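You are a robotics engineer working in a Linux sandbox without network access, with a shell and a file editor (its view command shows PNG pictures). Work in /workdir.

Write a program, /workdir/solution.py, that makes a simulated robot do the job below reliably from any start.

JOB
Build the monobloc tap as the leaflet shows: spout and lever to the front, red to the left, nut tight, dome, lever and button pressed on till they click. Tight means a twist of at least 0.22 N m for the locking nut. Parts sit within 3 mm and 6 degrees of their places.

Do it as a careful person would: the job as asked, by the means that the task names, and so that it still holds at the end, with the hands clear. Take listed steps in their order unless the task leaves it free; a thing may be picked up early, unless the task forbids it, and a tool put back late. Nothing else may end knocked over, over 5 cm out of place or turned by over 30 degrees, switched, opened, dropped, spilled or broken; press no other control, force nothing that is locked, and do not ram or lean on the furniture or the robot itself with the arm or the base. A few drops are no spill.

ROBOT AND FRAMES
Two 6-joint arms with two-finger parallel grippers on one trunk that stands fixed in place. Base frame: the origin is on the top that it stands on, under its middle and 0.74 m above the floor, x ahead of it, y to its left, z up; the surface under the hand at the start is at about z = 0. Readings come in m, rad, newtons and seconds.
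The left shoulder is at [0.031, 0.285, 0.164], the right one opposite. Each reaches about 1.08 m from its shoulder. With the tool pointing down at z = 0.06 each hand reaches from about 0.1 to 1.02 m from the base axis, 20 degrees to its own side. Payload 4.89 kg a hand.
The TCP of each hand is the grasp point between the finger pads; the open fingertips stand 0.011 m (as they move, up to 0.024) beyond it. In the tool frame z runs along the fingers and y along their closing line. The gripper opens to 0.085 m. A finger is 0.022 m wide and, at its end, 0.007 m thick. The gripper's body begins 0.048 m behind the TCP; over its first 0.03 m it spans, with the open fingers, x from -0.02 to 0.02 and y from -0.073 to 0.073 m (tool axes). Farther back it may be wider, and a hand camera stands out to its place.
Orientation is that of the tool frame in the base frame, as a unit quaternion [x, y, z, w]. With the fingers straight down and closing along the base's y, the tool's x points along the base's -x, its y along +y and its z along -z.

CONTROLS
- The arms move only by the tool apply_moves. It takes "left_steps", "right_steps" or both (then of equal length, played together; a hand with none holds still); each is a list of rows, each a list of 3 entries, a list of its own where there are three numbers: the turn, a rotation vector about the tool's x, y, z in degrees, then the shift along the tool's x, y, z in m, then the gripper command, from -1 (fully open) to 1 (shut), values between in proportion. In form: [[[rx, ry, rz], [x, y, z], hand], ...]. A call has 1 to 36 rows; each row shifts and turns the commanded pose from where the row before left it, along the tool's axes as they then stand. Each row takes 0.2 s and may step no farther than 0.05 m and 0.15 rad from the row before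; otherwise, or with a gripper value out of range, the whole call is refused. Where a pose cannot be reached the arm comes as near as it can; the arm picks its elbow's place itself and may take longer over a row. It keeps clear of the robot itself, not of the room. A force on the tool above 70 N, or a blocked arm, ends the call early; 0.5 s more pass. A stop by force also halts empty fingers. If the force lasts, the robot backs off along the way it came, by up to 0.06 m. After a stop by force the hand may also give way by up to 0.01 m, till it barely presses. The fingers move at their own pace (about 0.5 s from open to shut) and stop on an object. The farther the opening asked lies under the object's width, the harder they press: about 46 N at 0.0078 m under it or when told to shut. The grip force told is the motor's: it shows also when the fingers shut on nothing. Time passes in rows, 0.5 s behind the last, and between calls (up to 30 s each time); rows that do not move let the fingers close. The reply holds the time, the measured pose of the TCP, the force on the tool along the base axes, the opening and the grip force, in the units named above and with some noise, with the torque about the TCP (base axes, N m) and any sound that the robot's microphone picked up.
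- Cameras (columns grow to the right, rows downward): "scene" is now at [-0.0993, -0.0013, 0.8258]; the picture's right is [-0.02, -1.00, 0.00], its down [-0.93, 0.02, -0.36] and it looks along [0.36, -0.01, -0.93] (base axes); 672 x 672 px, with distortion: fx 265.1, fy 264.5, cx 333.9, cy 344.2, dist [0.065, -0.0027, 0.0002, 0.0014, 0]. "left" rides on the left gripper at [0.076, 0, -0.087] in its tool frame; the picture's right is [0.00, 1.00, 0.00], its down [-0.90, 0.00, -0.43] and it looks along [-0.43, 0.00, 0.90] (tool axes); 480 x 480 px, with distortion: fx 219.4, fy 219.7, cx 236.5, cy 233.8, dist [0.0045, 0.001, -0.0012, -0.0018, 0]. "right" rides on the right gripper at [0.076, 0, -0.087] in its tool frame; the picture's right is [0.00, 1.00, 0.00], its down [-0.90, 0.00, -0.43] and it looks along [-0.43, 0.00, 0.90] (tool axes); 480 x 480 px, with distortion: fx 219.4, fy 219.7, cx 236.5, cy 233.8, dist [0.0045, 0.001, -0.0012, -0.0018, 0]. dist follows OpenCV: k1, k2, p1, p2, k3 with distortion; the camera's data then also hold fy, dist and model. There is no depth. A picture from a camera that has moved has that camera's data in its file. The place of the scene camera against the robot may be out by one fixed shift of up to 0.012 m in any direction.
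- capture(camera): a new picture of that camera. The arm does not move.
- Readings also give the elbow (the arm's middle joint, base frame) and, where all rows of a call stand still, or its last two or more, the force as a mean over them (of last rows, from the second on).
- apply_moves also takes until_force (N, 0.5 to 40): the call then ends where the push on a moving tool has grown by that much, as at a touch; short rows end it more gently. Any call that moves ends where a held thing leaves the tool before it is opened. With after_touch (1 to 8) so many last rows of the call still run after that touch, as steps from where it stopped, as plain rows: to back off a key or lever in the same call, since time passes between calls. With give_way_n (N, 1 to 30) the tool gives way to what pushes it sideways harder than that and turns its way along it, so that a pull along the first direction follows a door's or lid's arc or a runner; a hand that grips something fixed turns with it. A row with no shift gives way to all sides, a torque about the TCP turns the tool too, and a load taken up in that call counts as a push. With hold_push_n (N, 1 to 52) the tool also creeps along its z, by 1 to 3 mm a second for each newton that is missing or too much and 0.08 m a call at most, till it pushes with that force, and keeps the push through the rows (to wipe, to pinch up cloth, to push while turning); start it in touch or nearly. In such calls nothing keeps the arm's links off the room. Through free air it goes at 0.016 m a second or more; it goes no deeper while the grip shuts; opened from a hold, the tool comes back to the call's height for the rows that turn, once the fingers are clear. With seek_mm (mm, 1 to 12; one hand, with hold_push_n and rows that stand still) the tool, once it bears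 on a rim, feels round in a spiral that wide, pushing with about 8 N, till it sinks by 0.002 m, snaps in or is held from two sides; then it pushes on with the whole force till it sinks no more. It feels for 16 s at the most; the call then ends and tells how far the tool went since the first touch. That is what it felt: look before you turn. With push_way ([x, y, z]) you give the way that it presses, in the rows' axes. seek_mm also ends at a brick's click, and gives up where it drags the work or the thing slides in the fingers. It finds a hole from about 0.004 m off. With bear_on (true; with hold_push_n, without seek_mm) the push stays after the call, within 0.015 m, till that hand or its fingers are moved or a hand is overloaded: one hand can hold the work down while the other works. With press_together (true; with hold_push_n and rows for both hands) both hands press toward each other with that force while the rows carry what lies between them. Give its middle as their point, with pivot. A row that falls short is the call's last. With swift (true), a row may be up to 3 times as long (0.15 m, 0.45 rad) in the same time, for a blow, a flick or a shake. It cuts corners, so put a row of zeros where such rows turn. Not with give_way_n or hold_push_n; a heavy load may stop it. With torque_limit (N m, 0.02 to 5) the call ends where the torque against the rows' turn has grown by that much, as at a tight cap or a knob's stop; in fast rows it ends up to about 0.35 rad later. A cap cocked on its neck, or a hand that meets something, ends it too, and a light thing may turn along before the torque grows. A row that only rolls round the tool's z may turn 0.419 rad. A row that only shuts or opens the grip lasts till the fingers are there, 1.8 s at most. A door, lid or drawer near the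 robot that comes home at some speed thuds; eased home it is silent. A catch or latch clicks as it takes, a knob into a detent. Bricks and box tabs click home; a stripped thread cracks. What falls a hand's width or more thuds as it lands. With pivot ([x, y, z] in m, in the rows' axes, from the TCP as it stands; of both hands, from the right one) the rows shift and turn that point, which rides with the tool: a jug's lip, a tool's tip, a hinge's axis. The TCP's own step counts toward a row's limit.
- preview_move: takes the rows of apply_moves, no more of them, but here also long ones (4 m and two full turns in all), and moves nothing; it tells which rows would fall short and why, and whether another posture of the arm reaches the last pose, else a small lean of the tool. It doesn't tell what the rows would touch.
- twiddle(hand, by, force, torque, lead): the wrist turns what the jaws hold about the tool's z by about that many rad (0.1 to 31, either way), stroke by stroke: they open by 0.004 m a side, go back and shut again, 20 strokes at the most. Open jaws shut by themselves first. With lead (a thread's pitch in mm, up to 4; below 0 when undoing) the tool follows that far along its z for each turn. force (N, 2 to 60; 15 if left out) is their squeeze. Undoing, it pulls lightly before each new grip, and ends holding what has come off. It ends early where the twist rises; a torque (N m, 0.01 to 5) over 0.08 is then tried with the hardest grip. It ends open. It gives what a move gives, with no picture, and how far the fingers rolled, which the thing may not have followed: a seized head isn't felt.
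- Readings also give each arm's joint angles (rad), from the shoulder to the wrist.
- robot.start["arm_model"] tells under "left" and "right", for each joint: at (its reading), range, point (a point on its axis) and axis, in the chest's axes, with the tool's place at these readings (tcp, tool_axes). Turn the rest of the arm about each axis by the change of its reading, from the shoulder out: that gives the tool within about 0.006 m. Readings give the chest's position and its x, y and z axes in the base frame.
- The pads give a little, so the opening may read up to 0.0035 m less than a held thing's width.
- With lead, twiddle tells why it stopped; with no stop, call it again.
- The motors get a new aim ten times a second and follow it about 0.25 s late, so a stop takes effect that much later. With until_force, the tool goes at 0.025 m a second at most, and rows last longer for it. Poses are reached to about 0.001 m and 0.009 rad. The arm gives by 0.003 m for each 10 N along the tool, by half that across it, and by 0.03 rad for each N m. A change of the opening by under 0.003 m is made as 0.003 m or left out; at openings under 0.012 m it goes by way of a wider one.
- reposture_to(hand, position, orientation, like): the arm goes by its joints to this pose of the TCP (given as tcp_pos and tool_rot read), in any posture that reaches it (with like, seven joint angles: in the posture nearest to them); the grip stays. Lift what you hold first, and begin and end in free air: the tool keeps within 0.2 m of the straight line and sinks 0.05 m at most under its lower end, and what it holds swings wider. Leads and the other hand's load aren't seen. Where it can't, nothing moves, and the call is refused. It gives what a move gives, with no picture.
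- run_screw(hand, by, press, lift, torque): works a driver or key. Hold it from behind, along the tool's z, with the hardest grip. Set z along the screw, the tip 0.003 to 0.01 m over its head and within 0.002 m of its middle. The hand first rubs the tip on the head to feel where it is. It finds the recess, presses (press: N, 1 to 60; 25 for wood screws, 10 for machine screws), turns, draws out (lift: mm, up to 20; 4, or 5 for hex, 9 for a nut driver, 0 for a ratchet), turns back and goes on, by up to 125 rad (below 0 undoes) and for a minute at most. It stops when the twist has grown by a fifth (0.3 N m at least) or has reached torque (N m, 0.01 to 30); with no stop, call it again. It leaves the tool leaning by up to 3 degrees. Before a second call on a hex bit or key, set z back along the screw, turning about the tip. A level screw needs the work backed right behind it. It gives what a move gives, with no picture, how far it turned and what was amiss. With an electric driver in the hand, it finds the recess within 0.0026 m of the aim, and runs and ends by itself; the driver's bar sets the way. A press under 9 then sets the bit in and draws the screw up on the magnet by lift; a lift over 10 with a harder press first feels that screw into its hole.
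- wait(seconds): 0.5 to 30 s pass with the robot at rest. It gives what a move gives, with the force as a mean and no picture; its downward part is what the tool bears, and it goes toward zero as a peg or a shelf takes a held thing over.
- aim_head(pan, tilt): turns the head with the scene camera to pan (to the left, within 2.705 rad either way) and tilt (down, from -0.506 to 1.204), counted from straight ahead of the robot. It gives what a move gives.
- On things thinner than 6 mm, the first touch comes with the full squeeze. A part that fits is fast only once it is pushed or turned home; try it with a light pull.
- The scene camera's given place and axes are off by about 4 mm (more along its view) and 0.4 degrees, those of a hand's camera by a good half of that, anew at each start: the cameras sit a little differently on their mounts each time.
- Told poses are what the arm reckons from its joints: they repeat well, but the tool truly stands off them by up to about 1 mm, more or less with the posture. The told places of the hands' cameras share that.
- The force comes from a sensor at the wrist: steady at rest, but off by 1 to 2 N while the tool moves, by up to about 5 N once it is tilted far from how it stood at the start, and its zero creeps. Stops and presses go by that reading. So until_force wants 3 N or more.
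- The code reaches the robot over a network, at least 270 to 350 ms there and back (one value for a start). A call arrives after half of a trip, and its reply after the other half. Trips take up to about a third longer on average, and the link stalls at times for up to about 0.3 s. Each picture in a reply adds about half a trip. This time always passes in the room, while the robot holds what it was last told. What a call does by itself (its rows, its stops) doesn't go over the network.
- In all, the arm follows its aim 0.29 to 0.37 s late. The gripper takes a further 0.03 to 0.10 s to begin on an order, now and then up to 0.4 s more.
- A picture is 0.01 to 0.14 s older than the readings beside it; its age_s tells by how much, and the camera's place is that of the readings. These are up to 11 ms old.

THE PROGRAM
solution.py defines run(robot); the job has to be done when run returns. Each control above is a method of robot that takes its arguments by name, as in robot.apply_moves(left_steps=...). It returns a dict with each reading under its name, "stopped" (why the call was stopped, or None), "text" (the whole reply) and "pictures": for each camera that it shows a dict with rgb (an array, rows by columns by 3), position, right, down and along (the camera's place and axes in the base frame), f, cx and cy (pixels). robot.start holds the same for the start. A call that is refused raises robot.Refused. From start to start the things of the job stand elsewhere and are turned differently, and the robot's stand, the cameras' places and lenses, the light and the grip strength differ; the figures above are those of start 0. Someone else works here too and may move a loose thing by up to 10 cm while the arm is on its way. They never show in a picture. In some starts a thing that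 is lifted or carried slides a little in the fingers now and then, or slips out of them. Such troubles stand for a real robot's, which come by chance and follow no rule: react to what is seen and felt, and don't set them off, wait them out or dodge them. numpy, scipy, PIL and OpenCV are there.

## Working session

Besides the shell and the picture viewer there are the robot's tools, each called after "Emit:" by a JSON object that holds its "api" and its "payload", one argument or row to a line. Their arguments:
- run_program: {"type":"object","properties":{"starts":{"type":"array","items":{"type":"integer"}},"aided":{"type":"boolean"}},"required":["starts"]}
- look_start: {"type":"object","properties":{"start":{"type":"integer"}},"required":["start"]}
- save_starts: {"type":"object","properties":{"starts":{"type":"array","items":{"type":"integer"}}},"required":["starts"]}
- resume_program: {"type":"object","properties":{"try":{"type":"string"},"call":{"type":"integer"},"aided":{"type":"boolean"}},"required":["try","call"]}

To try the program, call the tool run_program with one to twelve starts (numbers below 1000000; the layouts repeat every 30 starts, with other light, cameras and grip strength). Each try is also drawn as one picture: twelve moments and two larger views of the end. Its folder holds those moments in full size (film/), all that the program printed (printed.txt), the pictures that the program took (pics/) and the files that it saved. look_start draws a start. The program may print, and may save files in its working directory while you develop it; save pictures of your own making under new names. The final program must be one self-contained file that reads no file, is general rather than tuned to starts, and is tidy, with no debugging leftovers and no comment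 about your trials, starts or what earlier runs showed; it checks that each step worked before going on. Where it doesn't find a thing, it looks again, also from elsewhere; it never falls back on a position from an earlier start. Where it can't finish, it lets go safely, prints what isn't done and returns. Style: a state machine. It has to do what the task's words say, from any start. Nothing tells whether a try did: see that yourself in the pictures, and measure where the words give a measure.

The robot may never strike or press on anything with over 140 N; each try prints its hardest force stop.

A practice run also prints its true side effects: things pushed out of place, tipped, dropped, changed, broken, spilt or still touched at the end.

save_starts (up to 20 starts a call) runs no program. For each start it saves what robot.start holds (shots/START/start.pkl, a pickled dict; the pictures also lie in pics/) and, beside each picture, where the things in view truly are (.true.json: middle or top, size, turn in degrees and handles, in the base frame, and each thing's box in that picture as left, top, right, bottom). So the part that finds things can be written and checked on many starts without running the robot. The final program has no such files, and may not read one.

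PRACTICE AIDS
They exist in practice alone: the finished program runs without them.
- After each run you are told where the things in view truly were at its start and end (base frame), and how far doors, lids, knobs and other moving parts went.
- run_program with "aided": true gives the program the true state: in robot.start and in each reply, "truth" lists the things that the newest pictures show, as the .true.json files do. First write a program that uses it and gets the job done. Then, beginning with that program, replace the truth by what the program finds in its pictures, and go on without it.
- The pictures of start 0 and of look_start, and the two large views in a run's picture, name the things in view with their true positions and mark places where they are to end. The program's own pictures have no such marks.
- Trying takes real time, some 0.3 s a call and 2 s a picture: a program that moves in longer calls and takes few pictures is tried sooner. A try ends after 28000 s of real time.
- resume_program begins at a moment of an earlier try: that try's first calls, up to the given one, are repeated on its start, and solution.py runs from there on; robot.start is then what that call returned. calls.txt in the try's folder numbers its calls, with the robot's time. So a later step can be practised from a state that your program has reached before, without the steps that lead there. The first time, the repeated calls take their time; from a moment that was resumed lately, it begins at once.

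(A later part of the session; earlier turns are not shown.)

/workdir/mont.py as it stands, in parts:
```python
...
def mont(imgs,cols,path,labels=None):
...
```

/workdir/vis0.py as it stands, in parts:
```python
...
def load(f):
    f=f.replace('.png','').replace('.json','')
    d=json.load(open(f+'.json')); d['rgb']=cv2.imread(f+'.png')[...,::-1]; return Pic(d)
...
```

```bash
cd /workdir && ls && cat lib0.py && cat kin0.py && cat vis0.py && cat mont.py
```

```text
kin0.py
lib0.py
mont.py
pics
runs
shots
solution.py
src
start0
v
vis0.py
import numpy as np, cv2, pickle
from scipy.spatial.transform import Rotation as Rot
DOWN=np.array([[-1.,0,0],[0,1,0],[0,0,-1]])
def Rz(a): return Rot.from_euler('z',a).as_matrix()
def Ry(a): return Rot.from_euler('y',a).as_matrix()
def Rx(a): return Rot.from_euler('x',a).as_matrix()
class Arm:
    def __init__(s,robot,side):
        s.r=robot; s.side=side; s.g=-1; s.upd(robot.start)
    def upd(s,o):
        s.o=o; s.p=np.array(o[s.side+'_tcp_pos']); s.R=Rot.from_quat(o[s.side+'_tool_rot']).as_matrix()
    def rows(s,p,R,step=0.04,astep=0.14):
        rv=Rot.from_matrix(s.R.T@R).as_rotvec(); d=np.array(p)-s.p
        n=max(1,int(np.ceil(max(np.linalg.norm(d)/step,np.linalg.norm(rv)/astep))))
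        Rc=s.R.copy(); rows=[]
        for i in range(n):
            rows.append([list(np.degrees(rv/n)),list(Rc.T@d/n),s.g]); Rc=Rc@Rot.from_rotvec(rv/n).as_matrix()
        return rows
    def go(s,p,R=None,step=0.04,**kw):
        R=s.R if R is None else R
        rows=s.rows(p,R,step)
        for i in range(0,len(rows),36):
            o=s.r.apply_moves(**{s.side+'_steps':rows[i:i+36]},**kw); s.upd(o)
            if o['stopped']: print('stopped',o['stopped']); break
        return o
    def cap(s):
        return s.r.capture(camera=s.side)['pictures'][s.side]
CAM=np.array([0.076,0,-0.087]); ALONG=np.array([-0.4287,0,0.9034])
def toolR(yaw,tilt=0): return Rz(np.radians(yaw))@Ry(-np.radians(tilt))@DOWN
def look(a,target,dist,yaw,tilt,off=0):
    R=toolR(yaw,tilt)
    d=R@Ry(np.radians(off))@ALONG
    c=np.array(target)-dist*d
    p=c-R@CAM
    a.go(p,R); print('look',target,dist,yaw,tilt,'tcp',a.p.round(3))
    return a.cap()
def up(a,z=0.28):
    a.go([a.p[0],a.p[1],z])
def gcmd(w): return float(np.clip(1-2*w/0.085,-1,1))
def grip(a,w):
    a.g=gcmd(w); o=a.r.apply_moves(**{a.side+'_steps':[[[0,0,0],[0,0,0],a.g]]*3}); a.upd(o)
    print('grip',w,o[a.side+'_gripper_width'],o[a.side+'_grasp_force']); return o
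def ext(w): return 0.011+np.sqrt(0.0571**2-(0.0376-(0.085-w)/2)**2)-0.043
def touch(a,dz,f=4):
    n=int(np.ceil(dz/0.002))
    o=a.r.apply_moves(**{a.side+'_steps':[[[0,0,0],[0,0,dz/n],a.g]]*n},until_force=f); a.upd(o)
    print('touch',a.p,o[a.side+'_force'],o['stopped']); return o
def truth(o,name): return [t for t in o['truth'] if t['name']==name]
def camat(a,c,yaw,tilt):
    R=toolR(yaw,tilt); p=np.array(c)-R@CAM
    a.go([p[0],p[1],max(a.p[2],p[2])],R); a.go(p,R); print('camat',c,yaw,tilt,a.p,a.o['time_s']); return a.cap()
def brief(o,side):
    skip=('chest','head','left' if side=='right' else 'right',side+'_elbow',side+'_joint',side+' joints',side+'_tool_rot')
    print('   ',' | '.join(l for l in o['text'].split('\n') if not l.startswith(skip)))
def still(a,n,**kw):
    o=a.r.apply_moves(**{a.side+'_steps':[[[0,0,0],[0,0,0],a.g]]*n},**kw); a.upd(o); brief(o,a.side); return o
def wrap(a,p): return (a+p/2)%p-p/2
def u(yaw): return np.array([np.cos(np.radians(yaw)),np.sin(np.radians(yaw)),0])
import numpy as np
UP=np.array([0,0,1.])
def fk_frames(q):
    q1,q2,q4,q5,q6,q7=q
    u=np.array([np.cos(q1),-np.sin(q1),0]); n=np.array([np.sin(q1),np.cos(q1),0])
    a=lambda t: np.sin(t)*u+np.cos(t)*UP
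    S=np.array([0.06,0.42,0.164]); E=S+0.425*a(q2); W1=E+0.392*a(q2+q4); W2=W1-0.134*n; t=q2+q4-q5; d=a(t+np.pi/2); W3=W2+0.1*d
    z=-np.cos(q6)*n-np.sin(q6)*a(t); x=-d*np.cos(q7)+np.cross(z,d)*np.sin(q7)
    return dict(u=u,n=n,S=S,E=E,W1=W1,W2=W2,W3=W3,d=d,p=W3+0.242*z,R=np.column_stack([x,np.cross(z,x),z]),a2=a(q2),a3=a(q2+q4))
def ik(p,R):
    z=R[:,2]; W3=p-0.242*z; v=W3-[0.06,0.42,0.164]
    q1=np.arctan2(-v[1],v[0])-np.arcsin(min(1,0.134/np.hypot(v[0],v[1])))
    u=np.array([np.cos(q1),-np.sin(q1),0]); n=np.array([np.sin(q1),np.cos(q1),0])
    q6=np.arccos(-z@n); t=np.arctan2(-z@u,-z[2]); d=np.cos(t)*u-np.sin(t)*UP
    w=v-0.1*d; r,h=w@u,w[2]; c=(r*r+h*h-0.425**2-0.392**2)/(2*0.425*0.392); q4=np.arccos(np.clip(c,-1,1))
    q2=np.arctan2(r,h)-np.arctan2(0.392*np.sin(q4),0.425+0.392*np.cos(q4))
    q7=np.arctan2(R[:,0]@np.cross(z,d),-R[:,0]@d)
    return np.array([q1,q2,q4,q2+q4-t,q6,q7])
def caps(q):
    f=fk_frames(q); S,E,W1,W2,W3,n,d,p,R=[f[k] for k in 'S E W1 W2 W3 n d p R'.split()]; z=R[:,2]
    return dict(base=(S-0.164*UP,S-0.1*UP,0.075),sh=(S-0.1*UP,S+0.02*UP,0.06),hous=(S-0.038*n,S-0.158*n,0.06),upper=(S-0.138*n,S-0.138*n+0.4*f['a2'],0.05),
      elbow=(E-0.027*n,E-0.147*n,0.055),fore=(E-0.007*n+0.01*f['a3'],W1-0.007*n,0.038),w1=(W1+0.013*n,W1-0.127*n,0.04),w2=(W2-0.01*d,W2+0.11*d,0.04),w2b=(W3-0.02*z,W3+0.06*z,0.04),
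      body=(W3+0.06*z,p-0.105*z,0.04),cam=(p+R@[0.08,0,-0.1],p+R@[0.08,0,-0.1],0.02),link=(p+R@[0,0.055,-0.08],p+R@[0,-0.055,-0.08],0.02),link2=(p+R@[0,0.055,-0.04],p+R@[0,-0.055,-0.04],0.02),tips=(p+R@[0,0.045,0],p+R@[0,-0.045,0],0.012))
def sd(A,B):
    t=np.linspace(0,1,25)[:,None]; P=A[0]+t*(A[1]-A[0]); e=B[1]-B[0]
    s=np.clip((P-B[0])@e/(e@e+1e-12),0,1); return np.linalg.norm(P-B[0]-s[:,None]*e,axis=1).min()-A[2]-B[2]
import numpy as np, cv2, json, pickle, glob
from mont import mont
class Pic:
    def __init__(s,d):
        s.rgb=d['rgb']; s.c=np.array(d['position'],float); s.A=np.array([d['right'],d['down'],d['along']],float)
        u,_,v=np.linalg.svd(s.A); s.A=u@v
        s.K=np.array([[d['f'],0,d['cx']],[0,d.get('fy',d['f']),d['cy']],[0,0,1.]]); s.dist=np.array(d.get('dist',[0]*5),float)
    def proj(s,P):
        P=np.asarray(P,float); q=(P-s.c)@s.A.T; x=q[...,0]/q[...,2]; y=q[...,1]/q[...,2]
        k1,k2,p1,p2,k3=s.dist; r=x*x+y*y; f=1+k1*r+k2*r*r+k3*r**3
        return np.stack([(x*f+2*p1*x*y+p2*(r+2*x*x))*s.K[0,0]+s.K[0,2],(y*f+p1*(r+2*y*y)+2*p2*x*y)*s.K[1,1]+s.K[1,2]],-1)
    def ray(s,uv):
        n=cv2.undistortPoints(np.array(uv,float).reshape(-1,1,2),s.K,s.dist).reshape(-1,2)
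        return np.c_[n,np.ones(len(n))]@s.A
    def at(s,uv,z):
        r=s.ray(uv); return s.c+r*((z-s.c[2])/r[:,2:3])
    def plane(s,o,ex,ey,w,h,res):
        X,Y=np.meshgrid(np.arange(-w/2,w/2,res),np.arange(-h/2,h/2,res))
        uv=s.proj(np.array(o)+X[...,None]*np.array(ex)+Y[...,None]*np.array(ey)).astype(np.float32)
        return cv2.remap(np.ascontiguousarray(s.rgb[...,::-1]),uv[...,0],uv[...,1],cv2.INTER_CUBIC)
    def ortho(s,x,y,z,w,res): return s.plane([x,y,z],[0,-1,0],[-1,0,0],w,w,res)
def load(f):
    f=f.replace('.png','').replace('.json','')
    d=json.load(open(f+'.json')); d['rgb']=cv2.imread(f+'.png')[...,::-1]; return Pic(d)
def grid(im,res,step=0.01):
    im=im.copy(); h,w=im.shape[:2]; n=step/res; ov=im.copy()
    for k in range(-40,41):
        col=(0,0,255) if k==0 else (255,255,0)
        cv2.line(ov,(int(round(w/2+k*n)),0),(int(round(w/2+k*n)),h),col,1); cv2.line(ov,(0,int(round(h/2+k*n))),(w,int(round(h/2+k*n))),col,1)
    return cv2.addWeighted(im,0.7,ov,0.3,0)
def tri(pics,uvs):
    M=np.zeros((3,3)); b=np.zeros(3)
    for p,uv in zip(pics,uvs):
        r=p.ray(uv)[0]; r/=np.linalg.norm(r); Q=np.eye(3)-np.outer(r,r); M+=Q; b+=Q@p.c
    return np.linalg.solve(M,b)
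import sys,cv2,numpy as np
def mont(imgs,cols,path,labels=None):
    h=max(i.shape[0] for i in imgs); w=max(i.shape[1] for i in imgs)
    rows=(len(imgs)+cols-1)//cols
    M=np.zeros((rows*h,cols*w,3),np.uint8)
    for k,i in enumerate(imgs):
        if i.ndim==2: i=cv2.cvtColor(i,cv2.COLOR_GRAY2BGR)
        i=i.copy()
        if labels: cv2.putText(i,str(labels[k]),(4,18),0,0.55,(0,255,255),2)
        M[k//cols*h:k//cols*h+i.shape[0],k%cols*w:k%cols*w+i.shape[1]]=i
    cv2.imwrite(path,M)
```

View /workdir/start0/pics/000_scene.png

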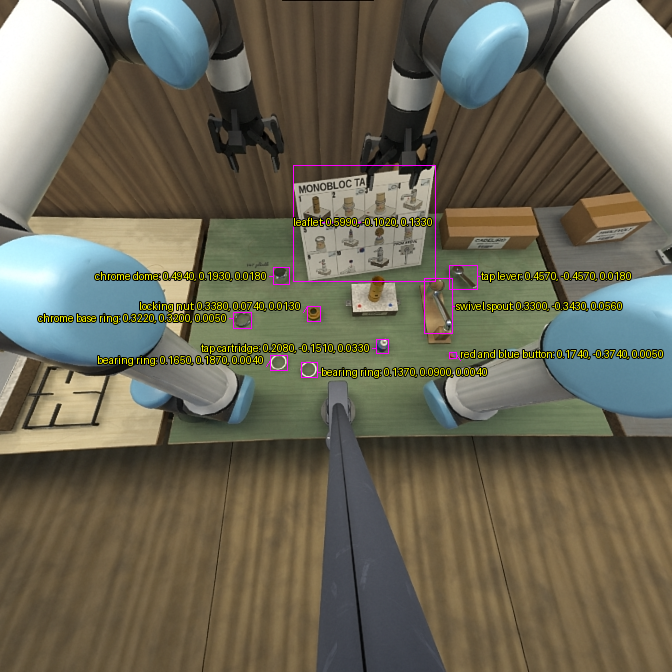

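```bash
cd /workdir && ls runs v | head -150 && ls runs/011*/pics | head -60 && python3 - <<'E'
import json,glob
for s in range(30):
    T={}
    for f in glob.glob(f'shots/{s}/pics/*.true.json'):
        d=json.load(open(f))
        for t in (d if isinstance(d,list) else d.get('things',d)):
            T[(t['name'],tuple(round(x,2) for x in t['centre'][:2]))]=t
    print(s,' | '.join(f"{k[0].split()[-1][:4] if k[0]!='chrome base ring' else 'base'} {k[1][0]:.2f},{k[1][1]:.2f}" for k in sorted(T)))
E
```

```text
runs:
002_start1
004_start4
005_start4
006_start4
007_start5
008_start20
009_start0
010_start8
011_start8
012_start8
013_start8
014_start8

v:
a.png
b.png
000_left.json
000_left.png
000_right.json
000_right.png
000_scene.json
000_scene.png
009_right.json
009_right.png
015_right.json
015_right.png
019_right.json
019_right.png
022_right.json
022_right.png
027_right.json
027_right.png
033_right.json
033_right.png
039_right.json
039_right.png
043_right.json
043_right.png
045_right.json
045_right.png
051_right.json
051_right.png
057_right.json
057_right.png
063_right.json
063_right.png
067_right.json
067_right.png
071_right.json
071_right.png
076_right.json
076_right.png
085_left.json
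085_left.png
091_left.json
091_left.png
095_left.json
095_left.png
098_left.json
098_left.png
103_left.json
103_left.png
109_left.json
109_left.png
114_left.json
114_left.png
118_left.json
118_left.png
121_left.json
121_left.png
125_left.json
125_left.png
131_left.json
131_left.png
137_left.json
137_left.png
0 ring 0.14,0.09 | ring 0.17,0.19 | base 0.32,0.32 | dome 0.49,0.19 | leaf 0.60,-0.10 | nut 0.34,0.07 | butt 0.17,-0.37 | spou 0.33,-0.34 | cart 0.21,-0.15 | leve 0.46,-0.46
1 ring 0.17,0.25 | ring 0.21,-0.07 | base 0.47,0.04 | dome 0.33,0.33 | leaf 0.64,-0.03 | nut 0.33,0.08 | cart 0.66,-0.47 | butt 0.27,-0.33 | rest 0.39,-0.19 | spou 0.39,-0.19 | cart 0.49,0.16 | leve 0.49,-0.38
2 ring 0.10,0.15 | ring 0.25,0.20 | base 0.28,-0.04 | dome 0.49,0.34 | leaf 0.63,-0.05 | nut 0.33,0.18 | butt 0.20,-0.28 | rest 0.36,-0.21 | spou 0.36,-0.21 | cart 0.53,0.25 | leve 0.42,-0.41
3 ring 0.19,-0.03 | ring 0.41,0.28 | base 0.36,0.13 | dome 0.30,0.39 | leaf 0.56,0.01 | nut 0.32,0.27 | cart 0.56,-0.41 | butt 0.11,-0.17 | rest 0.31,-0.18 | spou 0.33,-0.19 | cart 0.37,-0.02 | leve 0.40,-0.34
4 ring 0.45,0.25 | base 0.27,-0.04 | dome 0.45,0.37 | leaf 0.66,-0.04 | nut 0.40,0.14 | butt 0.40,-0.34 | rest 0.38,-0.18 | spou 0.38,-0.18 | cart 0.26,0.16 | leve 0.26,-0.32
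5 ring 0.18,0.06 | ring 0.52,0.22 | base 0.33,0.19 | dome 0.40,0.35 | leaf 0.66,-0.04 | nut 0.41,0.25 | butt 0.51,-0.32 | rest 0.40,-0.25 | spou 0.40,-0.24 | cart 0.15,0.18 | leve 0.45,-0.41
6 ring 0.21,-0.20 | ring 0.31,0.29 | base 0.49,-0.15 | dome 0.57,0.22 | leaf 0.66,-0.18 | nut 0.38,0.09 | cart 0.66,-0.56 | butt 0.26,-0.33 | rest 0.42,-0.34 | spou 0.42,-0.34 | cart 0.30,-0.18 | leve 0.49,-0.47
7 ring 0.45,0.27 | ring 0.48,-0.00 | base 0.22,0.02 | dome 0.41,0.45 | leaf 0.65,0.01 | nut 0.36,0.33 | butt 0.28,-0.26 | rest 0.37,-0.13 | spou 0.37,-0.13 | cart 0.24,0.24 | leve 0.46,-0.35
8 ring 0.25,0.11 | ring 0.51,0.13 | base 0.20,-0.08 | dome 0.34,0.34 | leaf 0.67,-0.06 | nut 0.45,0.21 | butt 0.24,-0.27 | rest 0.43,-0.28 | spou 0.43,-0.28 | cart 0.43,0.07 | leve 0.45,-0.43
9 ring 0.21,0.03 | ring 0.23,0.28 | base 0.26,0.16 | dome 0.56,0.30 | leaf 0.66,-0.04 | nut 0.43,0.17 | butt 0.28,-0.29 | rest 0.42,-0.22 | spou 0.43,-0.18 | cart 0.17,-0.06 | leve 0.32,-0.39
10 ring 0.24,0.53 | ring 0.48,0.25 | base 0.28,0.09 | dome 0.51,0.34 | leaf 0.66,0.03 | nut 0.38,0.28 | cart 0.66,-0.36 | butt 0.44,-0.26 | rest 0.33,-0.09 | spou 0.33,-0.09 | cart 0.19,0.04 | leve 0.41,-0.18
11 ring 0.19,0.19 | ring 0.23,0.30 | base 0.27,0.12 | dome 0.38,0.33 | leaf 0.58,-0.06 | nut 0.31,0.20 | butt 0.26,-0.35 | spou 0.25,-0.23 | cart 0.22,-0.05 | leve 0.37,-0.38
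12 ring 0.08,-0.10 | ring 0.36,0.13 | dome 0.28,0.37 | leaf 0.56,0.01 | nut 0.28,0.10 | butt 0.26,-0.34 | spou 0.26,-0.20 | cart 0.20,0.00 | leve 0.38,-0.34
13 ring 0.18,0.30 | ring 0.32,0.10 | base 0.53,0.35 | dome 0.34,0.20 | leaf 0.66,-0.04 | nut 0.48,0.07 | butt 0.24,-0.32 | rest 0.42,-0.21 | spou 0.43,-0.21 | cart 0.50,-0.01 | leve 0.47,-0.40
14 ring 0.23,0.24 | ring 0.33,0.17 | base 0.20,0.01 | dome 0.39,0.29 | leaf 0.57,-0.00 | nut 0.41,0.12 | cart 0.60,-0.47 | butt 0.30,-0.32 | rest 0.32,-0.19 | spou 0.32,-0.19 | cart 0.11,0.24 | leve 0.30,-0.39
15 ring 0.19,-0.07 | ring 0.21,0.15 | base 0.25,0.32 | dome 0.47,0.28 | leaf 0.52,-0.11 | nut 0.35,0.18 | butt 0.25,-0.37 | spou 0.27,-0.25 | cart 0.11,-0.06 | leve 0.33,-0.43
16 ring 0.18,-0.01 | ring 0.23,0.29 | base 0.34,0.16 | dome 0.43,0.32 | leaf 0.58,-0.12 | nut 0.25,0.09 | butt 0.30,-0.38 | rest 0.32,-0.25 | spou 0.32,-0.25 | cart 0.41,-0.07 | leve 0.43,-0.41
17 ring 0.18,0.34 | ring 0.39,0.28 | base 0.19,0.08 | dome 0.53,0.31 | leaf 0.65,-0.08 | nut 0.47,0.15 | butt 0.30,-0.34 | rest 0.36,-0.23 | spou 0.36,-0.23 | cart 0.51,-0.05 | leve 0.40,-0.39
18 ring 0.25,0.30 | ring 0.30,-0.07 | base 0.27,-0.16 | dome 0.36,0.16 | leaf 0.61,-0.14 | nut 0.38,0.08 | cart 0.66,-0.56 | butt 0.21,-0.44 | rest 0.35,-0.31 | spou 0.35,-0.31 | cart 0.22,0.04 | leve 0.44,-0.49
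19 ring 0.23,0.37 | ring 0.28,0.10 | base 0.21,-0.05 | dome 0.46,0.18 | leaf 0.63,-0.06 | nut 0.34,0.21 | cart 0.66,-0.47 | butt 0.17,-0.25 | rest 0.39,-0.18 | spou 0.39,-0.18 | cart 0.56,0.36 | leve 0.40,-0.38
20 ring 0.42,0.14 | ring 0.49,0.05 | base 0.49,-0.06 | dome 0.32,0.34 | leaf 0.66,-0.04 | nut 0.42,0.25 | cart 0.66,-0.47 | butt 0.32,-0.35 | rest 0.37,-0.25 | spou 0.37,-0.25 | cart 0.30,0.17 | leve 0.43,-0.41
21 ring 0.14,0.02 | ring 0.17,-0.09 | base 0.12,0.23 | dome 0.23,0.34 | leaf 0.53,0.02 | nut 0.32,0.27 | butt 0.19,-0.33 | spou 0.28,-0.20 | cart 0.24,0.20 | leve 0.34,-0.35
22 ring 0.18,0.11 | ring 0.33,0.23 | base 0.30,0.12 | dome 0.47,0.28 | leaf 0.66,-0.04 | nut 0.38,0.12 | butt 0.23,-0.22 | rest 0.41,-0.24 | spou 0.41,-0.24 | cart 0.46,0.16 | leve 0.28,-0.39
23 ring 0.25,0.18 | ring 0.39,0.06 | base 0.40,-0.04 | dome 0.25,0.32 | leaf 0.56,-0.06 | nut 0.35,0.19 | cart 0.56,-0.47 | butt 0.15,-0.32 | rest 0.26,-0.20 | spou 0.26,-0.20 | cart 0.15,-0.00 | leve 0.31,-0.39
24 ring 0.12,-0.16 | ring 0.18,0.17 | base 0.23,0.08 | dome 0.45,0.32 | leaf 0.56,-0.09 | nut 0.22,0.28 | butt 0.25,-0.36 | rest 0.32,-0.23 | spou 0.32,-0.23 | cart 0.34,0.21 | leve 0.35,-0.42
25 ring 0.12,0.10 | ring 0.42,0.38 | base 0.09,-0.13 | dome 0.32,0.28 | leaf 0.56,0.00 | nut 0.18,0.25 | cart 0.56,-0.41 | butt 0.17,-0.29 | rest 0.28,-0.16 | spou 0.28,-0.16 | cart 0.37,0.07 | leve 0.40,-0.28
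26 ring 0.41,0.01 | ring 0.45,0.09 | base 0.06,0.18 | dome 0.35,0.39 | leaf 0.60,-0.13 | nut 0.32,0.21 | butt 0.20,-0.34 | spou 0.34,-0.25 | cart 0.17,0.08 | leve 0.44,-0.44
27 ring 0.14,0.28 | ring 0.46,0.05 | base 0.16,-0.10 | dome 0.36,0.20 | leaf 0.61,-0.17 | nut 0.33,0.11 | butt 0.27,-0.45 | rest 0.34,-0.30 | spou 0.35,-0.30 | cart 0.19,0.15 | leve 0.53,-0.47
28 ring 0.54,0.23 | ring 0.58,0.36 | base 0.27,0.15 | dome 0.35,0.45 | leaf 0.64,-0.05 | nut 0.31,0.28 | butt 0.31,-0.34 | rest 0.30,-0.18 | spou 0.30,-0.18 | cart 0.43,0.12 | leve 0.42,-0.30
29 ring 0.28,0.31 | ring 0.48,0.05 | base 0.29,-0.03 | dome 0.49,0.18 | leaf 0.66,-0.15 | nut 0.30,0.14 | cart 0.66,-0.56 | butt 0.24,-0.38 | rest 0.42,-0.28 | spou 0.42,-0.28 | cart 0.25,-0.26 | leve 0.47,-0.45
```

```bash
cd /workdir && python3 - <<'E'
from vis0 import *
fs=sorted(glob.glob('runs/011_start8/pics/*.png'))
fs=[f for f in fs if 'scene' not in f][2:]
ims=[cv2.imread(f) for f in fs]
mont(ims[:12],4,'v/a.png',[f.split('/')[-1] for f in fs[:12]])
mont(ims[12:24],4,'v/b.png',[f.split('/')[-1] for f in fs[12:24]])
print(len(fs))
E
ls runs/012*/pics runs/002*/pics runs/004*/pics runs/005*/pics runs/006*/pics | grep -v json | tr '\n' ' '
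```

```text
31
runs/002_start1/pics: 000_left.png 000_right.png 000_scene.png  runs/004_start4/pics: 000_left.png 000_right.png 000_scene.png 002_right.png 004_right.png 007_right.png 009_right.png  runs/005_start4/pics: 000_left.png 000_right.png 000_scene.png 003_right.png 006_right.png 008_right.png 010_right.png 013_right.png 015_right.png 017_right.png 021_right.png 023_right.png 026_right.png 031_right.png 033_right.png 037_right.png 040_right.png 043_right.png 048_left.png 051_left.png 053_left.png 057_left.png 059_left.png  runs/006_start4/pics: 000_left.png 000_right.png 000_scene.png 061_left.png 066_right.png 070_right.png 073_right.png 077_right.png 080_right.png 083_right.png 085_right.png 100_left.png 105_right.png 107_right.png 109_right.png 124_left.png 128_right.png 132_right.png 134_right.png 136_right.png 150_left.png 155_right.png 157_right.png 159_right.png  runs/012_start8/pics: 077_right.png 086_left.png 089_left.png 095_left.png 098_left.png 101_left.png 105_left.png 111_left.png 114_left.png 119_left.png 123_left.png 125_left.png 130_left.png 136_left.png 138_left.png 144_left.png 147_left.png 150_left.png 153_left.png 156_left.png 162_left.png 164_left.png 169_left.png 173_left.png 175_left.png 197_left.png 202_left.png 209_right.png 212_right.png 217_right.png 220_right.png 222_right.png 245_right.png 249_right.png 254_right.png 256_right.png 262_right.png 265_right.png 267_right.png 287_right.png 291_right.png 
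```

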